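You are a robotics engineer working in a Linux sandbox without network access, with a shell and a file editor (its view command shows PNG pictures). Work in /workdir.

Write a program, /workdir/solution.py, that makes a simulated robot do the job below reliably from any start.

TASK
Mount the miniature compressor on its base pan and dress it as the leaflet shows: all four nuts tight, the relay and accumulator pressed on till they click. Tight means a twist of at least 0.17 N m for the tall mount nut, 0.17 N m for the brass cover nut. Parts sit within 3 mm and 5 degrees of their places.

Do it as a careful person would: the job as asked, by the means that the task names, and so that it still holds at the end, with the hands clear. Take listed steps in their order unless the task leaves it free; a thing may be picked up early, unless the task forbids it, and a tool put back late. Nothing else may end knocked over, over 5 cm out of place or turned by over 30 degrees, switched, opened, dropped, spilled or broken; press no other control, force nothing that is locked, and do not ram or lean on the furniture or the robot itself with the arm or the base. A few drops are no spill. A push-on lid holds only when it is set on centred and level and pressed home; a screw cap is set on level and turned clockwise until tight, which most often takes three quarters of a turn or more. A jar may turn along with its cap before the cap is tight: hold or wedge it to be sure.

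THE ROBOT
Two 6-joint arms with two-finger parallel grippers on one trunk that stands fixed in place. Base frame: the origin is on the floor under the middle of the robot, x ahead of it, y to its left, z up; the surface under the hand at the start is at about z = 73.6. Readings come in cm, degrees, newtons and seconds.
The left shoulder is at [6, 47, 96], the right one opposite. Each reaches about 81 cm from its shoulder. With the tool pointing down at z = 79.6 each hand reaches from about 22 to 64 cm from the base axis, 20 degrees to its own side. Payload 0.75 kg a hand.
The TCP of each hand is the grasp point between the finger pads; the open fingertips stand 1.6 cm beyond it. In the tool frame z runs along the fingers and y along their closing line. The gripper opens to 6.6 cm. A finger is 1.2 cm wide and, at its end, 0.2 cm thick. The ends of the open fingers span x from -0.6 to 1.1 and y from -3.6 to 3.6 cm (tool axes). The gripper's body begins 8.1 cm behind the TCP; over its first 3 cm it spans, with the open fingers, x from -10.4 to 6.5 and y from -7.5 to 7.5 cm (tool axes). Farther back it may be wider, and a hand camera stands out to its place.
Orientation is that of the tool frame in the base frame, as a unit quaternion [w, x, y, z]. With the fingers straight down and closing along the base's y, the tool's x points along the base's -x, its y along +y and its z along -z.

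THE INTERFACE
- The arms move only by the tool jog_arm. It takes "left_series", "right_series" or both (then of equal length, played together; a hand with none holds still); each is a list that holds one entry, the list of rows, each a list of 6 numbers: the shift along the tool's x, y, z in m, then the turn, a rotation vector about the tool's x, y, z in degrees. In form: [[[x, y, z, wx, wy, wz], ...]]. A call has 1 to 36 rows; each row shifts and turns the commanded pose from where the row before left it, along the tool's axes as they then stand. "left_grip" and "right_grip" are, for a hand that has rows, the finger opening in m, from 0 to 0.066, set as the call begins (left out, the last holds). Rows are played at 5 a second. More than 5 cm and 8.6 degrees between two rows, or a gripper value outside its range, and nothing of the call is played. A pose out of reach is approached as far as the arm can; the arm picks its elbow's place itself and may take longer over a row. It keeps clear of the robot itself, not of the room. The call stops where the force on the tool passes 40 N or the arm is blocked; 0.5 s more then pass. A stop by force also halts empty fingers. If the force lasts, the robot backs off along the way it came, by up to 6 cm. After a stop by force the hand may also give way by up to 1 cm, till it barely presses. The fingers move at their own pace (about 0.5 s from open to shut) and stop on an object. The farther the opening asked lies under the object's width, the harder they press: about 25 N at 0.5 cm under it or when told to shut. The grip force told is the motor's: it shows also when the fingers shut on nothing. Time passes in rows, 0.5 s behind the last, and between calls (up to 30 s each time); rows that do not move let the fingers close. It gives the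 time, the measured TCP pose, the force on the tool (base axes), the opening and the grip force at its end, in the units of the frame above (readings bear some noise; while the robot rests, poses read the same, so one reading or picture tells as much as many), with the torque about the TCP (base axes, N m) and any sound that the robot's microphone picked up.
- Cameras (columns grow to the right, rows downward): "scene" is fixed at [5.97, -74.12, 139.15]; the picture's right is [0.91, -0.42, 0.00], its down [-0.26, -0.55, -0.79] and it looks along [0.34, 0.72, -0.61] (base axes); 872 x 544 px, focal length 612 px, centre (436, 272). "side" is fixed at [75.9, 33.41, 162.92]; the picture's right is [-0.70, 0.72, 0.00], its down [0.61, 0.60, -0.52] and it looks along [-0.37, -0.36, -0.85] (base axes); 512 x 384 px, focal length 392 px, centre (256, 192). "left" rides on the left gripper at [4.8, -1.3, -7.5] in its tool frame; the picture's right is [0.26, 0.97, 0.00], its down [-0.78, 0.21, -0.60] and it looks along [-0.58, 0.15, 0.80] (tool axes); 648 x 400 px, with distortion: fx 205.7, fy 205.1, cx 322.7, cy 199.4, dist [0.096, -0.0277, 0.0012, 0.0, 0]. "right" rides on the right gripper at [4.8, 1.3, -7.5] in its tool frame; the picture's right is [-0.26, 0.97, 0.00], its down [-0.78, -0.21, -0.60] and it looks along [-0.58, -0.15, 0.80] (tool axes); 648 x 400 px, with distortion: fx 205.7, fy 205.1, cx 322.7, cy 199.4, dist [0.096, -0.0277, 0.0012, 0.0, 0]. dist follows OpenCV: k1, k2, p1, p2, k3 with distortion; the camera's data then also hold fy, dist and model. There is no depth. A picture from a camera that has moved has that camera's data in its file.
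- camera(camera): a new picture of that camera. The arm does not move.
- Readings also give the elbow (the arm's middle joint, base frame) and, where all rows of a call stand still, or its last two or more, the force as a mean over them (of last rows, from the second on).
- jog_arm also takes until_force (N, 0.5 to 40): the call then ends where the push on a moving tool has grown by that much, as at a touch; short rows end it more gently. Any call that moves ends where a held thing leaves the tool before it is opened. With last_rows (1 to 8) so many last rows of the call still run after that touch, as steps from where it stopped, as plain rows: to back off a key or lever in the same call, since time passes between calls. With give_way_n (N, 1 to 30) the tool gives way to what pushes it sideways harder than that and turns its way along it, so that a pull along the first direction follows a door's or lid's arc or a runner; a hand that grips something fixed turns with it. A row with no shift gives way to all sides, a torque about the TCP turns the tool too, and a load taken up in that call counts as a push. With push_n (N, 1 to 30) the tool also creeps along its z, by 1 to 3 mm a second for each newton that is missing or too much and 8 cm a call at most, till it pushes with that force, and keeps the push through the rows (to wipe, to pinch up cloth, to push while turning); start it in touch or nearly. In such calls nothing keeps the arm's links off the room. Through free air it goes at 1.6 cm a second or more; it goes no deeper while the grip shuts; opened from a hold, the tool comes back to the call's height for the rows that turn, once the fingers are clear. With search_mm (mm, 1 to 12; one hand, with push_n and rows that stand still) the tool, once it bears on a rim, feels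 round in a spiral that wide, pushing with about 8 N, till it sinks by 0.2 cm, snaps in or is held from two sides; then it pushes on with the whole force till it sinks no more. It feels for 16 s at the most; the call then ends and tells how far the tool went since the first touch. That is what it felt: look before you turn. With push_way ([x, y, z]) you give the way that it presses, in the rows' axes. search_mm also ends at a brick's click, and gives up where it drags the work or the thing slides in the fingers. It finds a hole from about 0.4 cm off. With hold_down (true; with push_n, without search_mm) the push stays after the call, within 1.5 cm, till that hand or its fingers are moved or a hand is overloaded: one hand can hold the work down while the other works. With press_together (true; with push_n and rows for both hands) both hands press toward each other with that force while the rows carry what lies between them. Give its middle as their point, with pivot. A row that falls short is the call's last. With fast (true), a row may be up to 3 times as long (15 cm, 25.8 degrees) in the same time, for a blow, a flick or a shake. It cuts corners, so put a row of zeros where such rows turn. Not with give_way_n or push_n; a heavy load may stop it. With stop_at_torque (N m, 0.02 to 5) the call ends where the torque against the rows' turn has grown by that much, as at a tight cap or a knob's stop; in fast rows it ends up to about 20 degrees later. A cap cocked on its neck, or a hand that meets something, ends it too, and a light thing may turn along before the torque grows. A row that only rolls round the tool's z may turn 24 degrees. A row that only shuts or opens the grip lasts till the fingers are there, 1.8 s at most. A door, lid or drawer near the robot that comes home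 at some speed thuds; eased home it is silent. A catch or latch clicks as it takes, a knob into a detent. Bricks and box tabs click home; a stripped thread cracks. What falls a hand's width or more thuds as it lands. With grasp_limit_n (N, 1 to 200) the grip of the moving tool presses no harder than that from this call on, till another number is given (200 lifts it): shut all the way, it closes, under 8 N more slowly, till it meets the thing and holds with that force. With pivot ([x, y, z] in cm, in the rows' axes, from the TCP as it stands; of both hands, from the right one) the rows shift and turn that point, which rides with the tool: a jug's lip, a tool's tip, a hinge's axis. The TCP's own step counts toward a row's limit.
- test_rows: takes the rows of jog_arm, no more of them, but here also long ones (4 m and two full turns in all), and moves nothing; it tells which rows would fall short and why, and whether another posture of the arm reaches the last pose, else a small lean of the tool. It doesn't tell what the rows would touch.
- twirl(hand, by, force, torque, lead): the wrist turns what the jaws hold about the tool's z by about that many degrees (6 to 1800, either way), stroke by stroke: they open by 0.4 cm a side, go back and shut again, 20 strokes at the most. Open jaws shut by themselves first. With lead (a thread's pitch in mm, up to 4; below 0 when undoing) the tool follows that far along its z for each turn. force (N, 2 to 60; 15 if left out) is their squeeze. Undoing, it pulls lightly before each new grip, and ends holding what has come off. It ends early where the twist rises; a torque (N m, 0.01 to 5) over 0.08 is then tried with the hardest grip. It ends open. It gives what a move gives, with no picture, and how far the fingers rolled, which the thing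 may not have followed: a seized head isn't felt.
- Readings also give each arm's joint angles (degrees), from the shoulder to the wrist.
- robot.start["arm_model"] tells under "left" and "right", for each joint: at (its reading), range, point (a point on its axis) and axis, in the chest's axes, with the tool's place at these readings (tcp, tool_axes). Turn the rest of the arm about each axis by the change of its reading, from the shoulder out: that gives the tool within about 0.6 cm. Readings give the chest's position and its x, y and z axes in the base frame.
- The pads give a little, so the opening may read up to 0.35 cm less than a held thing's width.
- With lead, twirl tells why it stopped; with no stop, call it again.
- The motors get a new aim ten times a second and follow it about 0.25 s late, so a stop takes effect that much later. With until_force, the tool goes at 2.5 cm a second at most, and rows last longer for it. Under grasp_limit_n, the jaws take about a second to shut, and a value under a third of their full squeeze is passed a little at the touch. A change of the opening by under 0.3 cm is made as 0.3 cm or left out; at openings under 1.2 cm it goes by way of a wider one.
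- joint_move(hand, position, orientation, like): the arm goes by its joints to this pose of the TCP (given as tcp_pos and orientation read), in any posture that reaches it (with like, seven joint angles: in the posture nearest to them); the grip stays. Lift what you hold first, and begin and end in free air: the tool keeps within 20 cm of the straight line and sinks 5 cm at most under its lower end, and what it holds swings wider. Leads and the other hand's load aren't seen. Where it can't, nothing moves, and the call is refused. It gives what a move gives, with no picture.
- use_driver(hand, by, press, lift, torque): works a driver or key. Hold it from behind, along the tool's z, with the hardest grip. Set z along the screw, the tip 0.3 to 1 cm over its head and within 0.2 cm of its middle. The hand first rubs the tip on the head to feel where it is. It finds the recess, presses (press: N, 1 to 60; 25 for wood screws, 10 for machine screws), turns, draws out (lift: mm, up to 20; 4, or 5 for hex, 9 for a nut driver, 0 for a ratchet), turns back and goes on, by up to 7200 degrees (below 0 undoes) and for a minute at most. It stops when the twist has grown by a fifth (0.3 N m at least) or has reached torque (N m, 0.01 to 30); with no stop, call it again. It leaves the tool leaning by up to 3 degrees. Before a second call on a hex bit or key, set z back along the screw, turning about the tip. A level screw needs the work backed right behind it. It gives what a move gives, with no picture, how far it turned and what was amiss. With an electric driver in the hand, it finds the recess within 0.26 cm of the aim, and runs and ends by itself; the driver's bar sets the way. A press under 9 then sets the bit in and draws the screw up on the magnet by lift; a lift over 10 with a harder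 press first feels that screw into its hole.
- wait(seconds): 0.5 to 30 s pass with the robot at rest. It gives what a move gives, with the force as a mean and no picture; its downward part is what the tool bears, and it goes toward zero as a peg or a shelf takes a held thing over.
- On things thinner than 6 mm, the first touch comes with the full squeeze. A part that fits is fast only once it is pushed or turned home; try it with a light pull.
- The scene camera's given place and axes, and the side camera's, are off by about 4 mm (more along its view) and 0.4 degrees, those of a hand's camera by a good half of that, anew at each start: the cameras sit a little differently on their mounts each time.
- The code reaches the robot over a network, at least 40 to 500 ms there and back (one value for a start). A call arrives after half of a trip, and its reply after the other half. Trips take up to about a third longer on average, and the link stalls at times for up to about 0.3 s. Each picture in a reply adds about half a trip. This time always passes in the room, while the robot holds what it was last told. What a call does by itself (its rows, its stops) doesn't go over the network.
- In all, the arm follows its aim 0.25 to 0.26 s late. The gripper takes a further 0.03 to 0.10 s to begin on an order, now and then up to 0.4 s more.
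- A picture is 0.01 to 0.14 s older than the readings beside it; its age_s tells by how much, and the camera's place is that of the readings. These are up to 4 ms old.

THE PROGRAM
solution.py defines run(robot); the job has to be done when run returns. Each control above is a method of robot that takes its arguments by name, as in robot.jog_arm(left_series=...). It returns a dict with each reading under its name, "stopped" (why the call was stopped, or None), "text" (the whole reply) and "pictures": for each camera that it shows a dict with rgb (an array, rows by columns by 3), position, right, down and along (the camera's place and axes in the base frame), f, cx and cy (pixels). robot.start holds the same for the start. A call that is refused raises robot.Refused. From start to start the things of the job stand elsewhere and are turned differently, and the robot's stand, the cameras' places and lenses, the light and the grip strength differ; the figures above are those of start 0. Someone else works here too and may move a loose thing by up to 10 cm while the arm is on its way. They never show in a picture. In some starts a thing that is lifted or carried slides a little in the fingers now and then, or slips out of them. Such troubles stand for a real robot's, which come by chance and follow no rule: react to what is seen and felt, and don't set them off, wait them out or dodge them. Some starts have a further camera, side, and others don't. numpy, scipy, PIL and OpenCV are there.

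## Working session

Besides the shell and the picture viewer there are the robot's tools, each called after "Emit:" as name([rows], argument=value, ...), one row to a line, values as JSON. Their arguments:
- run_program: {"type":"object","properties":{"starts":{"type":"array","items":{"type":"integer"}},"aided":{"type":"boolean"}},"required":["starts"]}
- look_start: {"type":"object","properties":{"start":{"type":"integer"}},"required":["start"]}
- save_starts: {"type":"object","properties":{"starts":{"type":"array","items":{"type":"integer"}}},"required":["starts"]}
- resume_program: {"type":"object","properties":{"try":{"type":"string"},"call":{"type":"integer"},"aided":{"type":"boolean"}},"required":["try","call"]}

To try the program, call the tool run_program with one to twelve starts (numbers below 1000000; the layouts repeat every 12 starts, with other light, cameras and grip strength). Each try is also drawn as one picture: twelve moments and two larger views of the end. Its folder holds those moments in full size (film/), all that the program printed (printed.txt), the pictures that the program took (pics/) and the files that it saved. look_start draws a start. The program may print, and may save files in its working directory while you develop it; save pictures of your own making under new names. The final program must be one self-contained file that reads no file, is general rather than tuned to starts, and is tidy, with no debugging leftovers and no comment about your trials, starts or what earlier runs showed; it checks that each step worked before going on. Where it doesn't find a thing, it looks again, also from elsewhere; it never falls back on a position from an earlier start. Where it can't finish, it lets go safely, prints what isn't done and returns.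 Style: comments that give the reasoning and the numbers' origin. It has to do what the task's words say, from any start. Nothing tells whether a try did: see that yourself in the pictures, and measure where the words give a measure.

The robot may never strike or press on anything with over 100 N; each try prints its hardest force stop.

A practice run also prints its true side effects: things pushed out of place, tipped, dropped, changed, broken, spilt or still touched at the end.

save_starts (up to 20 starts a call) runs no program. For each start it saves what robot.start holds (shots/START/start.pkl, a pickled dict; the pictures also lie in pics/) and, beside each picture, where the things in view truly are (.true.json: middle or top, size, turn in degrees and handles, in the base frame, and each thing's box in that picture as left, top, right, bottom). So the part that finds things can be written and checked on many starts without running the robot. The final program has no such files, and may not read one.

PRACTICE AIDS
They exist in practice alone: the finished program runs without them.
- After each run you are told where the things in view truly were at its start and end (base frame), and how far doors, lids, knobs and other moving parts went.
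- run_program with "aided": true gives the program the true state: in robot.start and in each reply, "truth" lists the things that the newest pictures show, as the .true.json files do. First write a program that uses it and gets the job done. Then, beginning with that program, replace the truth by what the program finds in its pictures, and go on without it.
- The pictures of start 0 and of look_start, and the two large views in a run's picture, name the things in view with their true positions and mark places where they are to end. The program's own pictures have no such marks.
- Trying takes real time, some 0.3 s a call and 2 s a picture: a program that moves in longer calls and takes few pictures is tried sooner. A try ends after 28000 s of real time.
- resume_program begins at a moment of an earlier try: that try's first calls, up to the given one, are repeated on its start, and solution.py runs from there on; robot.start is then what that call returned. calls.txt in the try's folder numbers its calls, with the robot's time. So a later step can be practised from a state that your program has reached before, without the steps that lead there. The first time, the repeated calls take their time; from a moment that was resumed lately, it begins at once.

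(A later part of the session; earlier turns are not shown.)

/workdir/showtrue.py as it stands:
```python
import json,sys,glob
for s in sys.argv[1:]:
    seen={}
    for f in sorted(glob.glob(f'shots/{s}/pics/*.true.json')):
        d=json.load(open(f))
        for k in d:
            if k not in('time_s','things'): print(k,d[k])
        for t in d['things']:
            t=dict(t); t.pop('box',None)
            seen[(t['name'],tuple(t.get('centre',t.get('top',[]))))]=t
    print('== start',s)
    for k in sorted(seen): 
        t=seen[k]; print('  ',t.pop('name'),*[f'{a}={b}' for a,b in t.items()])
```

```bash
cd /workdir && cat src/55_fitting.py src/60_room.py
```

```text
# ---------------------------------------------------------------------------------------------
# Fitting edge models to pictures.
# ---------------------------------------------------------------------------------------------

def hidden(points, eye, solids, margin):
    """Which points lie behind one of the solids, grown by margin, as seen from eye."""
    faces, firsts = stacked(solids)
    outside = points @ faces[:, :3].T + (faces[:, 3] - margin)
    rate = faces[:, :3] @ eye + (faces[:, 3] - margin) - outside
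    crossing = -outside / np.where(rate == 0, 1e-9, rate)
    enter = np.maximum.reduceat(np.where(rate < 0, crossing, 0), firsts, axis=1)
    leave = np.minimum.reduceat(np.where(rate >= 0, crossing, 1), firsts, axis=1)
    return (np.maximum(enter, 0) < np.minimum(leave, 1)).any(1)


class Sight:
    """A view of one place in the room, with the solids that may stand in the way."""

    def __init__(self, view, centre, radius, others):
        self.view = view
        self.screens = [finger.at(view.tool) for finger in gripper(view.opening)[:2]]
        for other in others:
            start, end = apply(inverse(other.T), [centre, view.eye])
            way = end - start
            for solid in other.shape.solids:
                share = min(1.0, max(0.0, (solid.middle - start) @ way / (way @ way)))
                if norm(start + share * way - solid.middle) < solid.radius + radius * (1 - share):
                    self.screens.append(solid.at(other.T))

    def shows(self, points):
        uv = self.view.project(points)
        shown = ((uv > 4) & (uv < np.array(self.view.rgb.shape[1::-1]) - 5)).all(1)
        shown[shown] = ~hidden(points[shown], self.view.eye, self.screens, 0.06)
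        return shown


class Outline:
    """The edges of a shape at pose T that show in a sight."""

    def __init__(self, sight, shape, T):
        self.view = sight.view
        eye = apply(inverse(T), self.view.eye)
        points, ways = shape.edges(eye)
        shown = sight.shows(apply(T, points))
        shown[shown] = ~hidden(points[shown], eye, shape.solids, -0.01)
        self.own_points, self.own_ways, self.count = points[shown], ways[shown], int(shown.sum())
        self.move(T)

    def move(self, T):
        self.points = apply(T, self.own_points)
        rays = self.points - self.view.eye
        self.normals = unit(np.cross(self.own_ways @ T[:3, :3].T, rays))
        projected = self.view.project(self.points[:, None] + 0.01 * np.eye(4, 3))
        self.uv = projected[:, 3]
        self.uv_slopes = (projected[:, :3] - projected[:, 3:]) / 0.01
        # A pixel's size at each point, and that much of a step across the edge, in the picture.
        self.pixel = np.linalg.norm(rays, axis=1) / self.view.focal[0]
        self.across = np.einsum("ni,nij->nj", self.normals * self.pixel[:, None], self.uv_slopes)

    def contrast(self, shifts, tolerance):
        """For each shift of the shape, how much more edge than chance lies within tolerance."""
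        across = (self.across * np.maximum(1, tolerance / self.pixel)[:, None])[:, None]
        along = across[..., ::-1] * [0.7, -0.7]
        uv = self.uv[:, None] + shifts @ self.uv_slopes
        a, b, c, d = (self.view.colours(uv + i * across + j * along) for i in (-1, 1) for j in (-1, 1))
        step = (np.linalg.norm(a + b - c - d, axis=2) - np.linalg.norm(a - b + c - d, axis=2)) / 2
        return (np.maximum(step, 0) / (np.abs(step) + 20) - 0.25).sum(0)

    def nearest_edges(self, reach):
        """For each point, how far along its normal the likeliest edge of the picture lies (cm)
        and how clear it is (0 to 1)."""
        near = np.clip(reach / self.pixel, 1.2, 12)[:, None]
        offsets = np.arange(-int(3 * near.max()) - 4, int(3 * near.max()) + 5) / 2
        uv = self.uv[:, None] + offsets[:, None] * self.across[:, None]
        along = self.across[:, None, ::-1] * [0.6, -0.6]
        profile = (self.view.colours(uv - along) + self.view.colours(uv + along)) / 2
        slope = 2 * np.linalg.norm(ndimage.gaussian_filter1d(profile, 1.3, axis=1, order=1, mode="nearest"), axis=2)
        before, here, after = slope[:, :-2], slope[:, 1:-1], slope[:, 2:]
        clearness = np.where((here >= before) & (here > after), here ** 2 / (here ** 2 + 4 * here + 25), 0)
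        best = np.arange(self.count), (clearness * np.exp(-0.5 * (offsets[1:-1] / near) ** 2)).argmax(1)
        peak = (after - before)[best] / np.maximum(2 * (2 * here - before - after)[best], 1e-6)
        return (offsets[best[1] + 1] + np.clip(peak, -1, 1) / 2) * self.pixel, clearness[best]


class Fit:
    """A shape's pose in some sights. support is the share of its shown edges that the pictures
    have, gain how many edge points that is above what a wrong pose collects."""

    def __init__(self, shape, T, sights):
        self.shape, self.T, self.sights = shape, T, sights
        self.support, self.gain, self.count = 0.0, -math.inf, 0

    def outlines(self):
        outlines = [Outline(sight, self.shape, self.T) for sight in self.sights]
        return [outline for outline in outlines if outline.count >= 5]

    def search(self, reach, step, axes=np.eye(3)):
        """Try a grid of shifts, up to reach along each of the axes (columns)."""
        counts = [round(r / step) for r in reach]
        shifts = np.array(slab(*[range(-n, n + 1) for n in counts])) * step @ axes.T
        gains = sum((outline.contrast(shifts, 0.7 * step) for outline in self.outlines()), np.zeros(len(shifts)))
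        best = (gains - 1e-3 * np.linalg.norm(shifts, axis=1)).argmax()
        self.T, self.gain = shifted(self.T, shifts[best]), gains[best]
        return self

    def refine(self, spread, reach=0.25, axes=np.eye(3)):
        """Robust least squares on the distances to the pictures' edges. spread is how far the
        pose may be off beforehand: three shifts along and three turns about the axes."""
        scale = np.kron(np.eye(2), axes) * np.concatenate([spread[:3], np.radians(spread[3:])])
        moved = np.zeros(6)
        for number in range(6):
            if number in (0, 3):
                outlines = self.outlines()
                if not outlines:
                    self.support, self.gain, self.count = 0.0, -math.inf, 0
                    return self
            near = reach * 0.6 ** number
            rows = []
            for outline in outlines:
                outline.move(self.T)
                # The camera's place is known to about 0.3 mm, however many points a view has.
                noise = np.hypot(0.5 * outline.pixel, 0.015 * math.sqrt(outline.count))
                rows.append(np.column_stack([outline.normals, np.cross(outline.points - self.T[:3, 3], outline.normals),
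                                             *outline.nearest_edges(near), outline.pixel, noise]))
            rows = np.vstack(rows)
            J, (gap, clearness, pixel, noise) = rows[:, :6] @ scale, rows[:, 6:].T
            change = np.zeros(6)
            for _ in range(4):
                agreement = clearness / (1 + ((gap - J @ change) / np.maximum(0.7 * near, 0.02 + 0.6 * pixel)) ** 2)
                weighted = J.T * (agreement / noise ** 2)
                change = np.linalg.solve(weighted @ J + np.eye(6), weighted @ gap - moved)
            moved += change
            step = scale @ change
            self.T = pose(rot(np.degrees(step[3:])) @ self.T[:3, :3], self.T[:3, 3] + step[:3])
        self.support, self.gain, self.count = agreement.mean(), (agreement - 0.3).sum(), len(agreement)
        return self


# ---------------------------------------------------------------------------------------------
# What is known of the room, and where a hand has space in it.
# ---------------------------------------------------------------------------------------------

class Room:
    def __init__(self):
        self.board, self.pan, self.parts = None, None, []
        self.clutter = np.zeros((0, 3))    # points on the leaflet and on whatever else stands around

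    def things(self, without=()):
        return [thing for thing in (self.board, self.pan, *self.parts) if thing and thing not in without]

    def ground(self, points):
        """The height of the board, or of the table beside it, under these points."""
        own = apply(inverse(self.board.T), points)
        beside = (np.abs(own[..., :2]) > BOARD_HALF).any(-1)
        return np.asarray(points)[..., 2] - own[..., 2] - BOARD_THICKNESS * beside

    def sights(self, views, thing, centre=None, radius=None):
        centre = thing.at if centre is None else centre
        radius = radius or np.linalg.norm(thing.shape.skin, axis=1).max()
        return [Sight(view, centre, radius, self.things([thing])) for view in views]


class Space:
    """The free space for a hand, as the room stands now."""

    def __init__(self, room, without=()):
        self.room = room
        self.points = np.vstack([room.clutter] + [apply(thing.T, thing.shape.skin) for thing in room.things(without)])

    def gaps(self, T, solids):
        """For each solid, given in the tool frame, its distance from everything."""
        own = apply(inverse(T), self.points)
        own = own[(np.abs(own - [-2, 0, -6]) < [16, 13, 20]).all(1)]
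        faces, firsts = stacked(solids)
        gaps = np.maximum.reduceat(faces[:, :3] @ own.T + faces[:, 3:], firsts).min(1, initial=20)
        corners = apply(T, np.vstack([solid.corners for solid in solids]))
        firsts = np.cumsum([0] + [len(solid.corners) for solid in solids[:-1]])
        return np.minimum(gaps, np.minimum.reduceat(corners[:, 2] - self.room.ground(corners), firsts))

    def clearance(self, T, opening, load=()):
        """The hand's least distance from everything. Its body is known less well than its
        fingers, and is given 3 mm more."""
        gaps = self.gaps(T, [*gripper(opening), *load])
        gaps[2:6] -= 0.3
        return gaps.min()


def strain(arm, T):
    """How awkward a tool pose is for an arm: 0 well inside the joints' ranges, infinite out of
    reach. A nearly straight wrist is avoided too, since the forearm spins there."""
    q = arm.joints_for(T)
    if q is None or q[4] < 18:
        return math.inf
    slack = np.minimum(q - np.maximum(JOINT_LOW, [-180] * 4 + [18, -180]), JOINT_HIGH - q)
    return float((np.clip(1 - slack / 20, 0, 1) ** 2).sum()) + 0.3 * (q[5] / 170) ** 2 + (q[3] / 120) ** 2


def opening_for(kind, hold, slack=1.4):
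    return min(FULLY_OPEN, kind.width(hold) + slack)


class Stance:
    """A pose of a part, with the best tool pose and its cost for each arm and each hold. The
    tool must also reach the pose that is rise cm higher."""

    def __init__(self, kind, T, space, arms, rise=2.0, most_lean=56, slack=1.4, extra_cost=lambda arm, tool: 0):
        if len(kind.spins) > 1 and abs(T[2, 2]) < 0.99:
            level = unit(np.cross(UP, T[:3, 2]))
            T = pose(np.column_stack([np.cross(level, T[:3, 2]), level, T[:3, 2]]), T[:3, 3])
        self.kind, self.T, self.space, self.arms = kind, T, space, arms
        self.rise, self.most_lean, self.slack, self.extra_cost = rise, most_lean, slack, extra_cost

    def best_tool(self, arm, hold):
        """(cost, tool pose) for one way of holding the part."""
        options = []
        for tool in self.T @ np.array(self.kind.spins) @ inverse(hold):
            lean = math.degrees(math.acos(max(-1.0, min(1.0, -tool[2, 2]))))
            # The fingers close nearly level, or one of them would meet the ground first.
            if lean <= self.most_lean and abs(tool[2, 1]) < 0.45:
                cost = strain(arm, tool)
                if cost < math.inf:
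                    cost = max(cost, strain(arm, shifted(tool, self.rise * UP))) + self.extra_cost(arm, tool)
                    options.append((cost + (lean / 50) ** 2 + 2 * abs(tool[2, 1]), tool))
        best = math.inf, None
        for cost, tool in sorted(options, key=lambda option: option[0]):
            if cost >= best[0]:
                break
            gap = self.space.clearance(tool, opening_for(self.kind, hold, self.slack))
            cost += 8 * max(0.0, 0.4 - gap) if gap > 0.05 else math.inf
            if cost < best[0]:
                best = cost, tool
        return best

    def costs(self):
        return np.array([[self.best_tool(arm, hold)[0] for hold in self.kind.holds] for arm in self.arms])


def cheapest_route(start, goals, stops):
    """The first leg (arm, hold, stance) of the cheapest way from start to one of the goals,
    setting the part down and taking it anew at any of the stops. None if there is none."""
    def leg(a, b):
        costs = a.costs + b.costs
        arm, hold = np.unravel_index(costs.argmin(), costs.shape)
        return 1.5 + costs.min(), (a.arms[arm], a.kind.holds[hold], b)

    to_go = dict.fromkeys(goals, 0.0)
    for _ in range(3):
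        for stop in stops:
            if stop not in goals:
                to_go[stop] = min(leg(stop, other)[0] + rest for other, rest in to_go.items())
    cost, first = min(((leg(start, other)[0] + rest, leg(start, other)[1]) for other, rest in to_go.items()),
                      key=lambda option: option[0], default=(math.inf, None))
    return first if cost < math.inf else None
```

```bash
cd /workdir && cat src/70_hands.py dev/devlib.py dev/xlib.py dev/e10.py dev/e11.py dev/env.py
```

```text
# ---------------------------------------------------------------------------------------------
# Going about the room, looking at things, taking them and setting them down.
# ---------------------------------------------------------------------------------------------

# Joint angles that hold a hand high and to its own side, out of the other's way.
PARK = np.array([-10.0, -15.0, 100.0, 0.0, 95.0, 0.0])


class Hands:
    def __init__(self, robot):
        self.robot, self.room = robot, Room()
        self.arms = [Arm(robot, hand) for hand in HANDS]

    def other(self, arm):
        return self.arms[arm is self.arms[0]]

    # Going about

    def way_to(self, arm, goal):
        """Joint readings along the lowest arch to the goal that keeps clear of everything. Low,
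        because a part may slip from the fingers."""
        space = Space(self.room, [arm.held])
        load = [solid.at(arm.hold) for solid in arm.held.shape.solids] if arm.held else []
        ends = [arm.q, goal]
        margin = min(1.5, 0.7 * min(space.clearance(arm.tool_at(q), arm.opening, load) for q in ends) - 0.1)
        for lift in (0, 2, 4, 7, 10, 14, 19, 25):
            vias = [arm.joints_for(shifted(arm.tool_at(q), UP * max(0.0, min(
                lift, lift + min(arm.tool_at(end)[2, 3] for end in ends) - arm.tool_at(q)[2, 3]))), strict=False)
                for q in ends]
            vias = np.clip(vias, np.maximum(JOINT_LOW, [-180] * 4 + [15, -180]) - 3, JOINT_HIGH + 3)
            way = []
            for a, b in zip([arm.q, *vias], [*vias, goal]):
                if np.abs(b - a).max() > 0.3:
                    count = math.ceil(np.abs((b - a) / [3.0, 3.0, 4.0, 5.0, 5.0, 7.0]).max())
                    way += [a + t * (b - a) for t in eased(count)]
            if all(space.clearance(arm.tool_at(q), arm.opening, load) > margin for q in way):
                return way or [goal]
        raise Trouble("no free way for the %s hand" % arm.hand)

    def travel_joints(self, arm, goal):
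        if not arm.command_known:
            arm.restate(arm.command)
        if arm.follow(self.way_to(arm, goal))["stopped"]:
            raise Trouble("the %s hand was stopped on its way" % arm.hand)

    def park(self, arm):
        if np.abs(arm.q - PARK).max() > 5:
            self.travel_joints(arm, PARK)

    def travel(self, arm, T):
        self.park(self.other(arm))
        self.travel_joints(arm, np.clip(arm.joints_for(T, strict=False), JOINT_LOW - 5, JOINT_HIGH + 3))

    # Looking

    def viewpoints(self, arm, centre, distance, subject):
        """(strain, tool pose, line of sight) for poses from which this hand's camera sees centre."""
        space, options = Space(self.room, [arm.held]), []
        load = [solid.at(arm.hold) for solid in arm.held.shape.solids] if arm.held else []
        screens = [solid.at(thing.T) for thing in self.room.things([subject, arm.held]) for solid in thing.shape.solids]
        outward = rot_z(heading(centre - arm.chain.shoulder))
        for lean, roll, off_axis in itertools.product((0, 25, 50), range(-135, 136, 45), (5, 30)):
            R = outward @ rot_y(180 - lean) @ rot_z(roll)
            sight = R @ rot_y(-off_axis)[:, 2]
            eye = centre - distance * sight
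            tool = pose(R, eye - R @ arm.mount[:3, 3])
            cost = strain(arm, tool)
            if (cost < math.inf and sight[2] < -0.45 and space.clearance(tool, arm.opening, load) > 1.5
                    and not hidden(centre[None], eye, screens, 0.0)[0]):
                options.append((cost, tool, sight))
        return options

    def look_round(self, centre, subject=None, count=3, distance=15.0, arm=None):
        """Pictures of a place from sides as different as the hand can reach."""
        arm = arm or min(self.arms, key=lambda arm: norm(centre - arm.chain.shoulder))
        for farther in (0, 4, 9, 16):
            options = self.viewpoints(arm, centre, distance + farther, subject)
            if len(options) >= count + 2:
                break
        if not options:
            raise Trouble("no place from which to look")
        chosen = max(itertools.combinations(options[::1 + len(options) // 22], min(count, len(options))),
                     key=lambda group: min((norm(a[2] - b[2]) for a, b in itertools.combinations(group, 2)), default=0)
                     - 0.05 * sum(option[0] for option in group))
        tools, views = [option[1] for option in chosen], []
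        while tools:
            tools.sort(key=lambda tool: -np.abs(arm.joints_for(tool) - arm.q).sum())
            self.travel(arm, tools.pop())
            views.append(arm.look())
        return views

    def refit(self, thing, views, spread, reach=0.45, axes=np.eye(3)):
        """A thing's fit near where it is thought to be."""
        fit = Fit(thing.shape, thing.T, self.room.sights(views, thing))
        fit.search(np.minimum(reach, 2 * np.array(spread[:3])), 0.15, axes).refine(spread, 0.2, axes)
        log("  refit", thing.kind.name if thing.kind else "pan", (fit.T[:3, 3] - thing.at) @ axes, rotvec(fit.T[:3, :3] @ thing.T[:3, :3].T) @ axes, fit.support, fit.count, snap(fit))
        return fit

    def check_hold(self, arm, view=None):
        """See how the part sits in the fingers; it may have slid since it was taken."""
        part = arm.held
        if abs(arm.opening + 0.15 - part.kind.width(arm.hold)) > 0.45:
            raise Trouble("the %s is not in the fingers" % part.kind.name)
        view = view or arm.look()
        part.T = view.tool @ arm.hold
        fit = self.refit(part, [view], [0.3, 0.05, 0.3, 2, 8, 2], 0.6, view.tool[:3, :3])
        if fit.support < 0.3:
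            raise Trouble("the %s does not sit in the fingers as it should" % part.kind.name)
        part.T, arm.hold = fit.T, inverse(view.tool) @ fit.T

    # Taking and setting down

    def take(self, arm, part, hold):
        kind = part.kind
        stance = Stance(kind, part.T, Space(self.room, [] if kind is COMPRESSOR else [part]), self.arms)
        tool = stance.best_tool(arm, hold)[1]
        grip = inverse(part.T) @ tool
        back = (10.0 if kind is COMPRESSOR else 4.0) * unit(UP - 2 * tool[:3, 2])
        self.travel(arm, shifted(tool, back))
        arm.set_opening(max(4.0, opening_for(kind, hold)))
        fit = self.refit(part, [arm.look()], [0.3, 0.3, 0.03, 1, 1, 2])
        if fit.support < 0.3 or norm(fit.T[:3, 3] - part.at) > 0.8:
            raise Trouble("the %s is not where it was" % kind.name)
        part.T = fit.T
        tool = part.T @ grip
        arm.glide(shifted(tool, 0.55 * back), 0.8, opening=opening_for(kind, hold))
        arm.settle(shifted(tool, 0.55 * back), within=0.15, within_height=0.4)
        arm.glide(shifted(tool, 0.1 * UP), 0.5)
        arm.settle(tool, within=0.1, within_height=0.15)
        log("  take miss", arm.miss(tool))
        arm.held, arm.hold = part, inverse(arm.tool) @ part.T
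        arm.hold[1, 3] = 0.0
        arm.set_opening(0.0, grasp_limit_n=8 if kind.rubber else 200)
        arm.glide(shifted(arm.tool, 2.5 * UP), 0.5)
        self.check_hold(arm)

    def let_go(self, arm, rise, slack=1.4):
        """Open the fingers and draw them back."""
        part, tool = arm.held, arm.tool
        part.T = tool @ arm.hold
        arm.set_opening(opening_for(part.kind, arm.hold, slack))
        arm.held = None
        arm.glide(shifted(tool, rise * UP), 0.8)

    def set_down(self, arm, stance):
        tool = stance.best_tool(arm, arm.hold)[1]
        if tool is None:
            raise Trouble("the %s has turned in the fingers" % arm.held.kind.name)
        self.travel(arm, shifted(tool, 2.0 * UP))
        arm.glide(shifted(tool, 0.4 * UP), 0.5)
        arm.glide(shifted(tool, -0.1 * UP), 0.2, free=False)
        log("  set down miss", arm.miss(tool))
        self.let_go(arm, 10.0 if stance.kind is COMPRESSOR else 3.5)

    def free_spots(self, part, keep_out=None):
        """Places on the board with room round them: some that both hands reach, some near each."""
        board, size = self.room.board, {COMPRESSOR: 6.5, ACCUMULATOR: 3.0}.get(part.kind, part.kind.radius)
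        spots = apply(board.T, slab(*[np.arange(size + 1.5 - half, half - size - 1.5, 1.5) for half in BOARD_HALF], [0]))
        points = Space(self.room, [part]).points
        points = points[apply(inverse(board.T), points)[:, 2] > 0.1]
        free = spatial.cKDTree(points[:, :2]).query(spots[:, :2])[0] - size
        if keep_out:
            free = np.minimum(free, keep_out(spots) - size)
        reaches = np.array([np.linalg.norm((spots - arm.chain.shoulder)[:, :2], axis=1) for arm in self.arms])
        chosen = []
        for reach in (reaches.max(0), *reaches):
            worth = np.where(free > 2.2, np.minimum(free, 5.0) - 0.5 * np.maximum(0, np.abs(reach - 48) - 4), -np.inf)
            for _ in range(3):
                for spot in chosen:
                    worth[np.linalg.norm(spots - spot, axis=1) < 4] = -np.inf
                if worth.max() > -np.inf:
                    chosen.append(spots[worth.argmax()])
        return chosen

    def stops(self, part, lying, keep_out=None):
        """Stances in which a part can be set down on its way."""
        kind, space = part.kind, Space(self.room, [part])
        if lying:
            rests = [pose(rot_z(yaw) @ rot_y(90), kind.radius * UP) for yaw in range(0, 360, 45)]
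        else:
            rests = [pose(rot_z(yaw), -kind.foot) for yaw in range(0, 360, 30 if kind is COMPRESSOR else 360)]
        return [Stance(kind, pose(self.room.board.T[:3, :3], spot) @ rest, space, self.arms)
                for spot in self.free_spots(part, keep_out) for rest in rests]

    def fetch(self, part, goal):
        """Get the part into a hand that can bring it to the goal, by way of the board if it has to
        change hands or be turned over. Returns that arm."""
        for _ in range(5):
            start = Stance(part.kind, part.T, Space(self.room, [] if part.kind is COMPRESSOR else [part]), self.arms)
            stops = self.stops(part, False)
            leg = cheapest_route(start, [goal], stops) or cheapest_route(start, [goal], stops + self.stops(part, True))
            if not leg:
                raise Trouble("no way to bring the %s to its place" % part.kind.name)
            arm, hold, stance = leg
            log("LEG", part.kind.name, part.at, arm.hand, hold[:3, 2], "goal" if stance is goal else "stop", stance.T[:3, 3], stance.T[:3, 2], "cpu", time.process_time())
            self.take(arm, part, hold)
            if stance is goal:
                return arm
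            self.set_down(arm, stance)
        raise Trouble("the %s does not get nearer to its place" % part.kind.name)


import pickle, time, os, sys
np.set_printoptions(suppress=True, precision=2, linewidth=200)
def dump_views(views, name='views.pkl', **extra):
    out = []
    for v in views:
        out.append(dict(hand=v.arm.hand, told=v.told, opening=v.opening, png=cv2.imencode('.png', v.rgb)[1], focal=v.focal, centre=v.centre, dist=v.dist, mount=v.arm.mount, errors=v.arm.errors))
    pickle.dump(dict(views=out, **extra), open(name, 'wb'))
def load_views(name):
    D = pickle.load(open(name, 'rb')); arms = {}; views = []
    for d in D['views']:
        h = d['hand']
        if h not in arms:
            a = arms[h] = Arm.__new__(Arm); a.hand = h; a.chain = Chain(h, [6, -47 * MIRROR[h], 96]); a.mount = d['mount']; a.set_errors(d['errors'])
        arms[h].opening = d['opening']
        views.append(View(arms[h], dict(rgb=cv2.imdecode(d['png'], 1), f=d['focal'][0], fy=d['focal'][1], cx=d['centre'][0] + .5, cy=d['centre'][1] + .5, dist=d['dist']), d['told']))
    return [arms[h] for h in HANDS if h in arms], views, D
LOG = None
def log(*a):
    s = ' '.join(f'{x:.2f}' if isinstance(x, (float, np.floating)) else str(x) for x in a)
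    if LOG: LOG.write(s + '\n'); LOG.flush()
    else: print(s)
def overlay(fit, size=240, radius=None, centre=None, raw=False):
    ims=[]
    c = fit.T[:3,3] if centre is None else apply(fit.T, centre)
    radius = radius or 1.3*np.linalg.norm(np.vstack([s.corners for s in fit.shape.solids]), axis=1).max()
    for s in fit.sights:
        v=s.view; d=c-v.eye; z=unit(d); x=unit(np.cross(z,UP+[1e-3,0,0])); y=np.cross(z,x)
        a=np.linspace(-radius,radius,size); X,Y=np.meshgrid(a,a)
        im=cv2.remap(v.rgb,v.project(c+X[...,None]*x+Y[...,None]*y).astype(np.float32),None,cv2.INTER_CUBIC)[...,::-1]
        im=(255*(im/255.)**0.75).astype(np.uint8).copy()
        o=Outline(s,fit.shape,fit.T)
        if o.count and not raw:
            g,cl=o.nearest_edges(0.02); r=o.points-v.eye; r=r/(r@z)[:,None]*norm(d)
            for p,ok in zip(r,(cl>0.3)&(abs(g)<0.02+0.7*o.pixel)):
                cv2.circle(im,(int((p@x/radius+1)/2*(size-1)*16),int((p@y/radius+1)/2*(size-1)*16)),14,(0,255,0) if ok else (255,0,255),-1,cv2.LINE_AA,4)
        ims.append(im)
    return ims
class Logged:
    """Wraps the robot: counts and logs calls."""
    def __init__(self, robot, n=0): self._r=robot; self.start=robot.start; self.Refused=robot.Refused; self.n=n; self.last=robot.start
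    def __getstate__(self): return dict(n=self.n)
    def __setstate__(self, s): self.n=s['n']
    def __getattr__(self, name):
        if name.startswith('_'): raise AttributeError(name)
        def call(**kw):
            try: r=getattr(self._r,name)(**kw)
            except self._r.Refused as e: log('   REFUSED',name,str(e)[:300]); raise
            self.n+=1
            if name!='camera':
                self.last=r
                hs=[kw['hand']] if 'hand' in kw else [h for h in HANDS if h+'_series' in kw]
                extra=[l for l in r['text'].split('\n') if l and not l.startswith(('left_','right_','clock','chest'))]
                for h in hs: log('     #',self.n,name,h[0],len(kw.get(h+'_series',[[]])[0]),{k:v for k,v in kw.items() if k not in(h+'_series','hand','position','orientation','like')} or '',r['clock'],r[h+'_tcp_pos'],'F',r[h+'_force'],'w',r[h+'_gripper_width'],r[h+'_grip_force'],r['stopped'] or '',' | '.join(extra)[:400])
            return r
        return call
SNAPS=[0]
def snap(fit):
    SNAPS[0]+=1; os.makedirs('snap',exist_ok=True)
    big=fit.shape is COMPRESSOR.shape
    ims=overlay(fit,360 if big or fit.shape is PAN else 200,10 if big else None,[0,0,4] if big else None)
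    if ims: cv2.imwrite(f'snap/{SNAPS[0]:03d}.jpg',np.hstack(ims[:4]))
    return f'snap{SNAPS[0]}'
class _P(pickle.Pickler):
    def persistent_id(self,o):
        if isinstance(o,type) and globals().get(o.__name__) is o: return o.__name__
        if type(o) is Kind: return next(k for k,v in globals().items() if v is o)
        if type(o) is Shape: return next((k if v is o else k+'.shape' for k,v in globals().items() if v is o or (type(v) is Kind and v.shape is o)),None)
class _U(pickle.Unpickler):
    def persistent_load(self,k): return eval(k)
def checkpoint(job,name):
    _P(open(f'ck_{job.robot.n}.pkl','wb')).dump(job); log('CHECKPOINT',name,job.robot.n,'cpu',time.process_time())
def restore(path,robot=None):
    job=_U(open(path,'rb')).load()
    if robot: job.robot.__init__(robot,job.robot.n)
    return job
def begin(robot,path):
    global LOG; LOG=open('log.txt','w')
    return restore('/workdir/runs/'+path,robot)
def hover(J,part,parent,seat,entry,most_lean=25,slack=1.0):
    goal=Stance(part.kind,parent.T@seat,Space(J.room,[part]),J.arms,rise=entry+3,most_lean=most_lean,slack=slack)
    a=J.fetch(part,goal); tool=goal.best_tool(a,a.hold)[1]
    J.travel(a,shifted(tool,UP*(entry+3)))
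    v=a.look(); J.check_hold(a,v); parent.T=J.refit(parent,[v],[.3,.3,.02,.05,.05,1]).T
    T=parent.T@seat; P=tool@a.hold
    if part.kind is not COMPRESSOR: T=pose(swing(P[:3,2],T[:3,2])@P[:3,:3],T[:3,3])
    tool=T@inverse(a.hold); pt=apply(a.hold,part.kind.foot)
    a.glide(shifted(tool,UP*(entry+.5)),0.5); a.settle(shifted(tool,UP*(entry+.45)),pt); log('above',a.miss(tool,pt))
    return a,tool,pt
def near(J,kind,p): return min((t for t in J.room.parts if t.kind is kind),key=lambda t:norm(t.at[:2]-p))
def truth(J,name,p):
    t=[t for t in J.robot.last.get('truth',[]) if name in t['name']]
    if t: t=min(t,key=lambda t:norm(np.array(t['centre'])-p)); return t['centre'],t['yaw'],t['tilt'],{k:v for k,v in t.items() if k not in('name','centre','yaw','tilt','size','box','foot_top_z')}
def roll(a,by,still=0,opening=None,pace=24,**o):
    n=math.ceil(abs(by)/pace)
    if opening is not None: o[a.hand+'_grip']=opening/100
    r=a.note(a.robot.jog_arm(**{a.hand+'_series':[[[0]*6]*still+[[0,0,0,0,0,by/n]]*n]},**o)); a.command[5]+=by*MIRROR[a.hand]
    return r
SURVEY=[[25,-10,105,0,80,20],[15,-5,115,22,48,65],[45,19,71,-15,100,124],[45,16,88,20,52,75],[55,28,52,-8,108,45],[58,27,74,-32,88,15],[26,18,79,18,95,-55],[52,14,80,-15,62,-75],[55,10,104,-45,66,-105],[35,-15,122,5,40,-145]]
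NAMES={'mount nut':TALL_NUT,'rubber mount':MOUNT,'bush':BUSH,'relay':RELAY,'brass':BRASS_NUT,'protector':PROTECTOR,'terminal':COVER,'miniature':COMPRESSOR,'accum':ACCUMULATOR}
def run(robot):
    global LOG; LOG=open('log.txt','w')
    import json
    robot=Logged(robot); J=Hands(robot); views=[]
    for a in J.arms: a.restate(PARK)
    for a in J.arms:
        for q in SURVEY:
            a.restate(np.array(q,float)); a.play([a.command]); views.append(a.look())
        a.restate(PARK)
    F=[Features(v) for v in views]
    for g in (8,1,0.4): spots=calibrate(J.arms,F,g)
    S={}
    import glob
    for f in glob.glob('/workdir/shots/7/pics/*.true.json'):
        for t in json.load(open(f))['things']: S[(t['name'],tuple(t['centre'][:2]))]=t
    S=list(S.values()); R=J.room
    b=[t for t in S if 'board' in t['name']][0]
    B=pose(rot_z(b['yaw']+90),b['centre'][:2]+[b['foot_top_z'][0]+0.9])
    f=Fit(BOARD,B,[Sight(v,B[:3,3],1,[]) for v in views]).search((1.2,1.2,0.6),0.3).refine([1,1,1,1,1,2],0.4); log('board',f.T[:3,3]-B[:3,3],f.support)
    R.board=Thing(BOARD,f.T); off=f.T[:3,3]-B[:3,3]
    R.pan=Thing(PAN,f.T@pose(None,[4.06,1.5,0])); R.pan.T=J.refit(R.pan,views,[1,1,.02,.05,.05,2]).T
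    R.clutter=spots[spots[:,2]>88]
    for t in S:
        for n,k in NAMES.items():
            if n in t['name']:
                p=np.array(t['centre'] if k is not COMPRESSOR else t['handles'][0][:2]+[t['foot_top_z'][0]])+off
                R.parts.append(Thing(k.shape,pose(rot_z(t['yaw']+90),p),k)); R.parts[-1].tilt=t['tilt']
    for p in R.parts:
        sg=R.sights(sorted(views,key=lambda v:norm(v.eye-p.at))[:10],p)
        f=max((Fit(p.shape,pose(r,p.at),sg).search((.3,.3,.15),0.15) for r in ([rot_z(y)@rot_y(p.tilt) for y in range(0,360,15)] if p.tilt else [p.T[:3,:3]])),key=lambda f:f.gain).refine([1,1,1,2,2,5])
        log(p.kind.name,f.T[:3,3],f.T[:3,3]-p.at,f.T[:3,2],f.support); p.T=f.T
    checkpoint(J,'seen')
def run(robot):
    J=begin(robot,'017_start7/ck_411.pkl'); R=J.room; a=J.arms[1]; m=a.held
    J.let_go(a,3,0.7); m.T=R.pan.T@pose(None,STUD_CIRCLE+FEET[2]+UP*6.1)
    c=near(J,COMPRESSOR,[0,0]); D=[]
    for kind,name,seat,entry in ((ACCUMULATOR,'accum',[-5.1,0,6.3],1.05),(PROTECTOR,'protector',[0,-1.5,8.8],0.6),(RELAY,'relay',[0,1.35,8.85],0.7),(COVER,'terminal',[0,0,9.3],3.8)):
        m=near(J,kind,[0,0])
        a,tool,pt=hover(J,m,c,pose(None,seat),entry,most_lean=56 if kind is ACCUMULATOR else 25)
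        checkpoint(J,'above '+name)
        for h in np.arange(entry,-2.1,-0.3):
            r=a.glide(shifted(tool,UP*h),0.2,start=shifted(tool,UP*(h+.3)),free=False); log('h',h,a.miss(tool,pt),a.force,a.opening,truth(J,name,c.at)[::2])
            D.append((a.command-a.q-GRAVITY_LEAD*gravity_loads(a.q),-(a.jacobian(a.q,np.zeros(3))*np.array([[.573]*3+[1]*3]).T).T@np.r_[a.force,a.moment]))
            if a.force[2]>(28 if kind in(ACCUMULATOR,RELAY) else 8) or r['stopped']: break
        a.glide(a.tool,free=False)
        J.let_go(a,5,1.0); m.T=J.refit(m,[a.look()],[.3,.3,.3,2,2,2]).T; log(apply(inverse(c.T),m.at),truth(J,name,c.at),truth(J,'miniat',c.at))
        checkpoint(J,name); pickle.dump(D,open('d.pkl','wb'))
import glob as _g, json
for _f in sorted(_g.glob('/workdir/src/*.py'))+['/workdir/dev/devlib.py']: exec(compile(open(_f).read(),_f,'exec'))
from plot import plot, grid
import glob
def show(ims,c=None,name='a'):
    cv2.imwrite(f'/workdir/v/{name}.png', grid(ims,c) if c else ims)
def view_from(J,path,opening):
    j=json.load(open('/workdir/runs/'+path+'.json')); j['rgb']=cv2.imread('/workdir/runs/'+path+'.png')[...,::-1]
    a=J.arms['right' in path]; a.opening=opening
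    u,_,vt=np.linalg.svd(np.column_stack([j["right"],j["down"],j["along"]]))
    return View(a,j,pose(u@vt,j['position']))
```

View /workdir/v/leaf0.png

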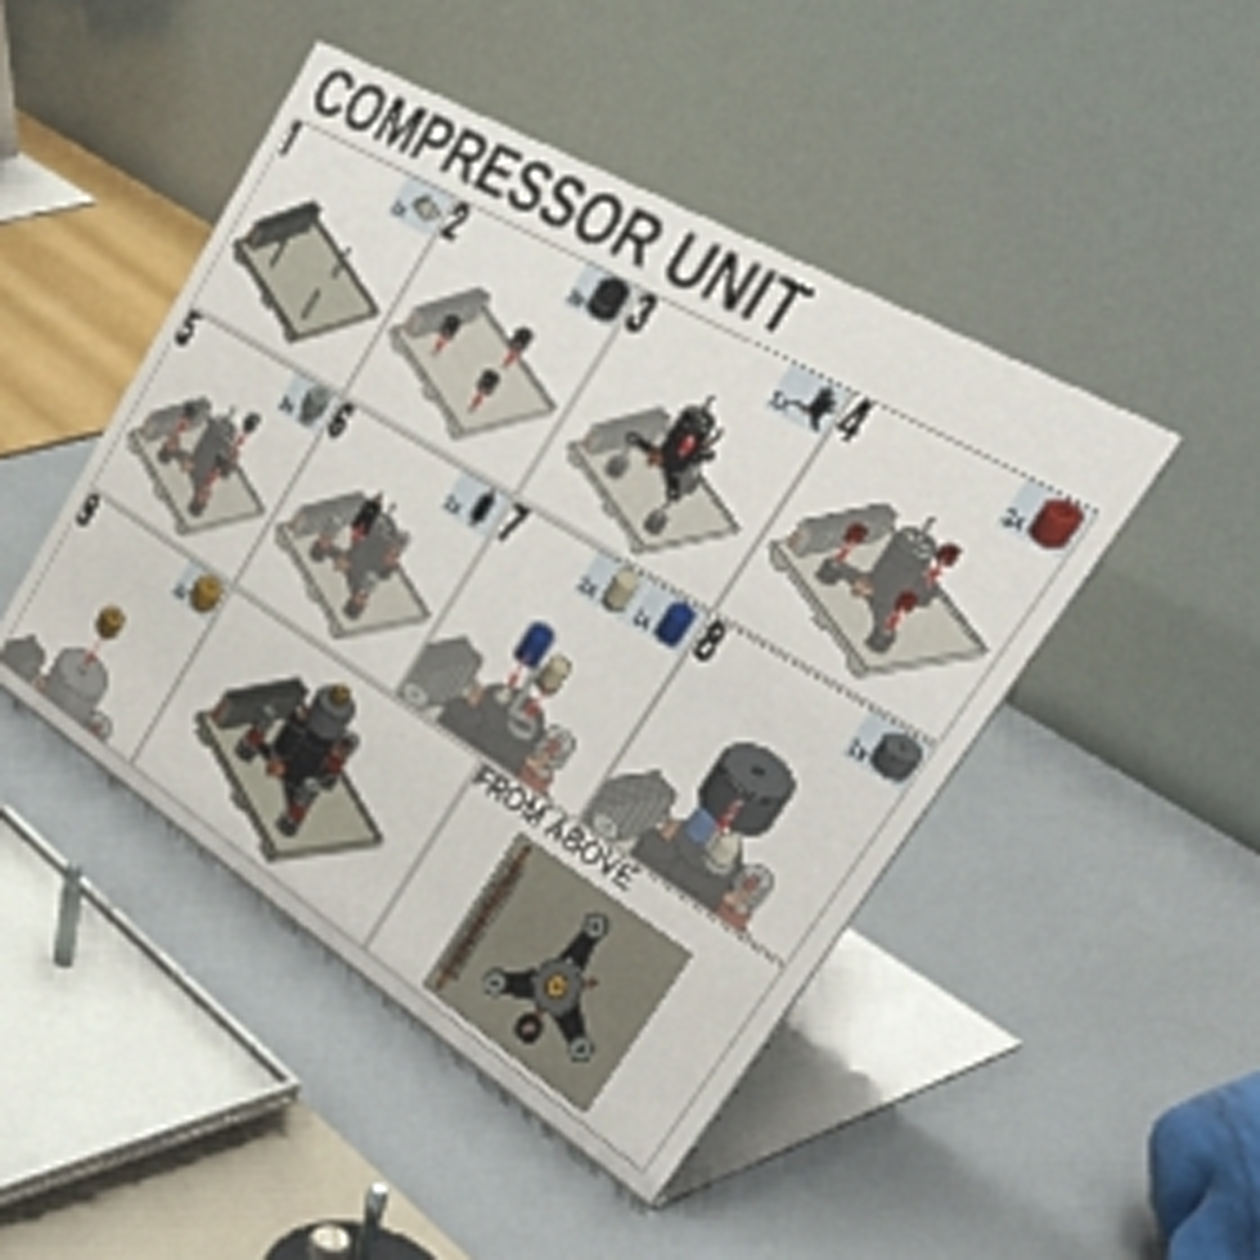

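View /workdir/start0/pics/000_scene.png

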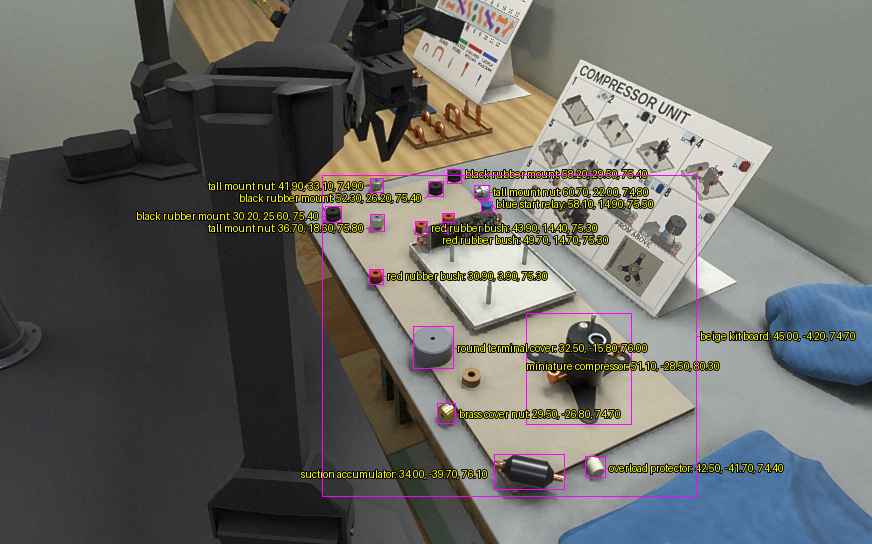

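```bash
cd /workdir && python3 showtrue.py 7; cat rep.py lg snaps.py dev/lay.py dev/plot.py; ls v | head -50; ls runs; ls runs/018_start7
```

```text
== start 7
   beige kit board centre=[46.0, -14.2, 75.7] size=[72.0, 29.0, 2.3] yaw=-104.0 tilt=0 foot_top_z=[74.6, 76.9]
   black rubber mount centre=[35.4, 6.4, 76.0] size=[3.0, 3.0, 1.8] yaw=-133.0 tilt=26 foot_top_z=[74.3, 77.8]
   black rubber mount centre=[42.7, 4.0, 76.4] size=[3.0, 3.0, 1.8] yaw=0.0 tilt=0 foot_top_z=[75.5, 77.3]
   black rubber mount centre=[48.6, 23.5, 76.0] size=[3.0, 3.0, 1.8] yaw=-47.0 tilt=22 foot_top_z=[74.3, 77.6]
   blue start relay centre=[47.8, 5.7, 76.5] size=[2.1, 2.1, 2.1] yaw=105.0 tilt=0 foot_top_z=[75.5, 77.6]
   brass cover nut centre=[31.4, -7.6, 75.4] size=[2.4, 2.4, 1.6] yaw=174.0 tilt=0 foot_top_z=[74.6, 76.2]
   miniature compressor centre=[41.6, -39.4, 81.3] size=[15.2, 14.6, 11.6] yaw=-96.0 tilt=0 foot_top_z=[75.5, 87.1] handles=[[40.3, -39.3, 81.0]]
   overload protector centre=[22.6, -36.1, 75.6] size=[1.7, 1.7, 2.0] yaw=17.0 tilt=0 foot_top_z=[74.6, 76.6]
   red rubber bush centre=[43.5, 18.9, 76.3] size=[2.3, 2.3, 1.6] yaw=150.0 tilt=0 foot_top_z=[75.5, 77.1]
   red rubber bush centre=[50.5, 14.3, 76.3] size=[2.3, 2.3, 1.6] yaw=-109.0 tilt=0 foot_top_z=[75.5, 77.1]
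   red rubber bush centre=[56.0, 2.6, 76.3] size=[2.3, 2.3, 1.6] yaw=-103.0 tilt=0 foot_top_z=[75.5, 77.1]
   round terminal cover centre=[22.8, -44.9, 76.6] size=[5.8, 5.8, 3.0] yaw=163.0 tilt=11 foot_top_z=[74.3, 78.9]
   suction accumulator centre=[26.8, -16.0, 76.1] size=[3.2, 3.2, 8.2] yaw=177.0 tilt=90 foot_top_z=[74.3, 78.0]
   tall mount nut centre=[40.4, 13.7, 76.8] size=[2.5, 2.5, 2.6] yaw=-144.0 tilt=0 foot_top_z=[75.5, 78.1]
   tall mount nut centre=[59.7, 16.0, 76.8] size=[2.5, 2.5, 2.6] yaw=-11.0 tilt=0 foot_top_z=[75.5, 78.1]
   tall mount nut centre=[67.7, 13.4, 76.8] size=[2.5, 2.5, 2.6] yaw=-30.0 tilt=0 foot_top_z=[75.5, 78.1]
def rep(f,a,b,n=1):
    import glob
    f=glob.glob(f'/workdir/src/{f}*')[0] if '/' not in f else '/workdir/'+f
    s=open(f).read()
    assert s.count(a)==n or (n==0 and a in s),(f,s.count(a),a)
    open(f,'w').write(s.replace(a,b))
def cut(f,a,z,b):
    import glob
    f=glob.glob(f'/workdir/src/{f}*')[0] if '/' not in f else '/workdir/'+f
    s=open(f).read(); assert s.count(a)==1,(f,s.count(a),a)
    i=s.index(a); j=s.index(z,i+1) if z else len(s)
    open(f,'w').write(s[:i]+b+s[j:])
#!/bin/bash
# lg RUN [from] [to]: the log without clutter
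sed -e 's/[a-z]* joints allow[^]]*\]//' -e 's/^     #/#/' -e 's/jog_arm/j/' -e 's/\(\.[0-9][0-9][0-9]\)[0-9]*/\1/g' -e 's/  */ /g' /workdir/runs/$1/log.txt | awk -v a=${2:-0} -v b=${3:-99999} '/^# /{n=$2} n>=a&&n<=b'
import sys,cv2,glob,numpy as np
d=glob.glob(f'/workdir/runs/{sys.argv[1]}')[0]; fs=sorted(glob.glob(d+'/snap/*.jpg'))
if len(sys.argv)>2:
    want=set()
    for a in sys.argv[2:]:
        lo,_,hi=a.partition('-'); want|=set(range(int(lo),int(hi or lo)+1))
    fs=[f for f in fs if int(f[-7:-4]) in want]
W=1600; out=np.zeros((2400,W,3),np.uint8); x=y=h=0; wm=0
for f in fs:
    im=cv2.imread(f); cv2.putText(im,f[-7:-4],(2,14),0,0.5,(0,255,255))
    if x+im.shape[1]>W: x=0; y+=h; h=0
    if y+im.shape[0]>2400: break
    out[y:y+im.shape[0],x:x+im.shape[1]]=im; x+=im.shape[1]; h=max(h,im.shape[0]); wm=max(wm,x)
cv2.imwrite('/workdir/v/a.png',out[:y+h,:wm])
import json,glob
exec(open('../src/10_geometry.py').read())
from plot import grid
def things(s):
    seen={}
    for f in sorted(glob.glob(f'../shots/{s}/pics/*.true.json')):
        for t in json.load(open(f))['things']: seen[(t['name'],tuple(t['centre'][:2]))]=t
    return seen
if __name__=='__main__':
  ims=[]
  for L in range(12):
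    S=things(L)
    if L<8: S={**things(L+12),**S}
    S=list(S.values())
    b=[t for t in S if 'board' in t['name']]; p=[t for t in S if 'base pan' in t['name']]
    if b: B=pose(rot_z(b[0]['yaw']+90),b[0]['centre'])
    else: B=pose(rot_z(p[0]['yaw']+90),p[0]['centre'])@pose(None,[-4.06,-1.5,0])
    studs=np.array([[-1+7.2*math.cos(a),-1.5+7.2*math.sin(a),0] for a in np.radians([0,120,-120])])
    out=[]
    for h in HANDS:
        sh=np.array([6,-47*MIRROR[h]])
        for x in (-5,-8):
            for y in np.arange(0,30,0.5):
                yy=1.5-MIRROR[h]*y
                if np.linalg.norm(apply(B,studs+[x,yy,0])[:,:2]-sh,axis=1).max()<58.5: break
            out.append((h[0],x,float(yy)))
    print(L,B[:2,3].round(1),round(heading(B[:3,0])),out)
    k=5; im=np.full((300,520,3),255,np.uint8); Bi=inverse(B)
    def px(p): return (int(260-p[1]*k),int(130-p[0]*k))
    cv2.rectangle(im,px((14.5,36)),px((-14.5,-36)),(100,150,190),1); cv2.rectangle(im,px((13.56,13.5)),px((-5.44,-10.5)),(90,90,90),1)
    cv2.line(im,px((-19,60)),px((-19,-60)),(200,200,200))
    for h in HANDS:
        for r in (59,73): cv2.circle(im,px(apply(Bi,[6,-47*MIRROR[h],0])),r*k,(0,170,0) if r<60 else (170,220,170),1)
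    for s in studs: cv2.circle(im,px(s+[4.06,1.5,0]),2,(0,0,0),-1)
    col={'mount nut':(150,150,150),'rubber mount':(0,0,0),'bush':(0,0,220),'relay':(220,0,0),'brass':(0,180,200),'protector':(150,220,220),'terminal':(120,90,90),'compressor':(0,0,0),'accum':(200,0,200)}
    for t in S:
        for n,c in col.items():
            if n in t['name']:
                q=apply(Bi,t['handles'][0] if 'handles' in t and n=='compressor' else t['centre']); cv2.circle(im,px(q),int(k*(t['size'][0]/2 if n!='compressor' else 2.9)),c,-1 if n!='compressor' else 1)
                if n=='compressor':
                    for a,l in ((0,8.5),(120,8.5),(-120,8.5),(180,5.5)): cv2.line(im,px(q),px(q+rot_z(t['yaw']+90-heading(B[:3,0])+a)[:,0]*l),(0,0,0) if l>6 else (0,100,255),3)
                if t['tilt']: cv2.putText(im,str(int(t['tilt'])),px(q+[1,-1,0]),0,0.4,(255,0,255))
    cv2.putText(im,f'L{L}',(5,15),0,0.5,(0,0,0)); ims.append(im)
  cv2.imwrite('../v/a.png',grid(ims,3))
import numpy as np,cv2
COL=[(200,0,0),(0,0,220),(0,150,0),(0,140,200),(160,0,160),(0,0,0)]
def plot(series,w=520,h=300,title=''):
    im=np.full((h,w,3),255,np.uint8)
    series=[(np.arange(len(s)),np.asarray(s)) if not isinstance(s,tuple) else s for s in series]
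    X=np.concatenate([s[0] for s in series]);Y=np.concatenate([s[1] for s in series])
    x0,x1,y0,y1=X.min(),X.max()+1e-9,Y.min(),Y.max()+1e-9
    for k,(x,y) in enumerate(series):
        p=np.c_[45+(x-x0)/(x1-x0)*(w-55),h-20-(y-y0)/(y1-y0)*(h-40)].astype(np.int32)
        cv2.polylines(im,[p],False,COL[k%6],1,cv2.LINE_AA)
        for a in p: cv2.circle(im,tuple(map(int,a)),1,COL[k%6],-1)
    for t,o in((f'{y1:.2f}',(0,24)),(f'{y0:.2f}',(0,h-20)),(f'{x0:.1f}',(45,h-4)),(f'{x1:.1f}',(w-45,h-4)),(title,(w//2,12))): cv2.putText(im,t,o,0,0.4,(0,0,0),1)
    return im
def grid(ims,c):
    ims=list(ims)
    while len(ims)%c: ims.append(0*ims[0])
    return np.vstack([np.hstack(ims[i:i+c]) for i in range(0,len(ims),c)])
a.png
b.png
board0.png
leaf0.png
m0.png
m1.png
m2.png
002_start0
003_start0
003_start12
004_start0
005_start0
006_start0
007_start0
008_start0
009_start0
009_start1
009_start10
009_start11
009_start2
009_start3
009_start4
009_start5
009_start6
009_start7
009_start8
009_start9
010_start0
011_start0
012_start1
012_start5
013_start7
014_start7
015_start7
016_start7
017_start7
018_start7
calls.txt
ck_435.pkl
ck_450.pkl
ck_471.pkl
ck_479.pkl
ck_524.pkl
ck_538.pkl
ck_555.pkl
ck_571.pkl
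d.pkl
film
film.png
log.txt
pics
printed.txt
snap
solution.py
```

```bash
cd /workdir/dev && python3 lay.py
```

```text
0 [45.  -4.2] 2 [('l', -5, 10.0), ('l', -8, 7.5), ('r', -5, 1.0), ('r', -8, 1.5)]
1 [56.7 -1.5] 11 [('l', -5, 18.0), ('l', -8, 15.0), ('r', -5, -28.0), ('r', -8, -19.0)]
2 [54.1 -8.1] 7 [('l', -5, 22.0), ('l', -8, 19.0), ('r', -5, -8.5), ('r', -8, -2.5)]
3 [52.7 -8.3] 6 [('l', -5, 21.0), ('l', -8, 18.0), ('r', -5, -5.0), ('r', -8, 0.0)]
4 [ 47.2 -14.8] -13 [('l', -5, 31.0), ('l', -8, 26.5), ('r', -5, 1.5), ('r', -8, 1.5)]
5 [54.3 -1.1] 11 [('l', -5, 15.0), ('l', -8, 12.5), ('r', -5, -23.0), ('r', -8, -13.0)]
6 [ 45.9 -10.9] -4 [('l', -5, 19.5), ('l', -8, 16.0), ('r', -5, 1.5), ('r', -8, 1.5)]
7 [ 46.  -14.2] -14 [('l', -5, 31.0), ('l', -8, 24.5), ('r', -5, 1.5), ('r', -8, 1.5)]
8 [46.3 -4.1] -7 [('l', -5, 13.5), ('l', -8, 9.5), ('r', -5, 0.0), ('r', -8, 1.5)]
9 [43.2  2.3] 8 [('l', -5, 3.0), ('l', -8, 2.0), ('r', -5, -5.0), ('r', -8, -1.5)]
10 [46.6 -6.4] -12 [('l', -5, 19.0), ('l', -8, 13.5), ('r', -5, 1.0), ('r', -8, 1.5)]
11 [59.8 -0.1] 14 [('l', -5, 20.0), ('l', -8, 17.0), ('r', -5, -28.0), ('r', -8, -28.0)]
```

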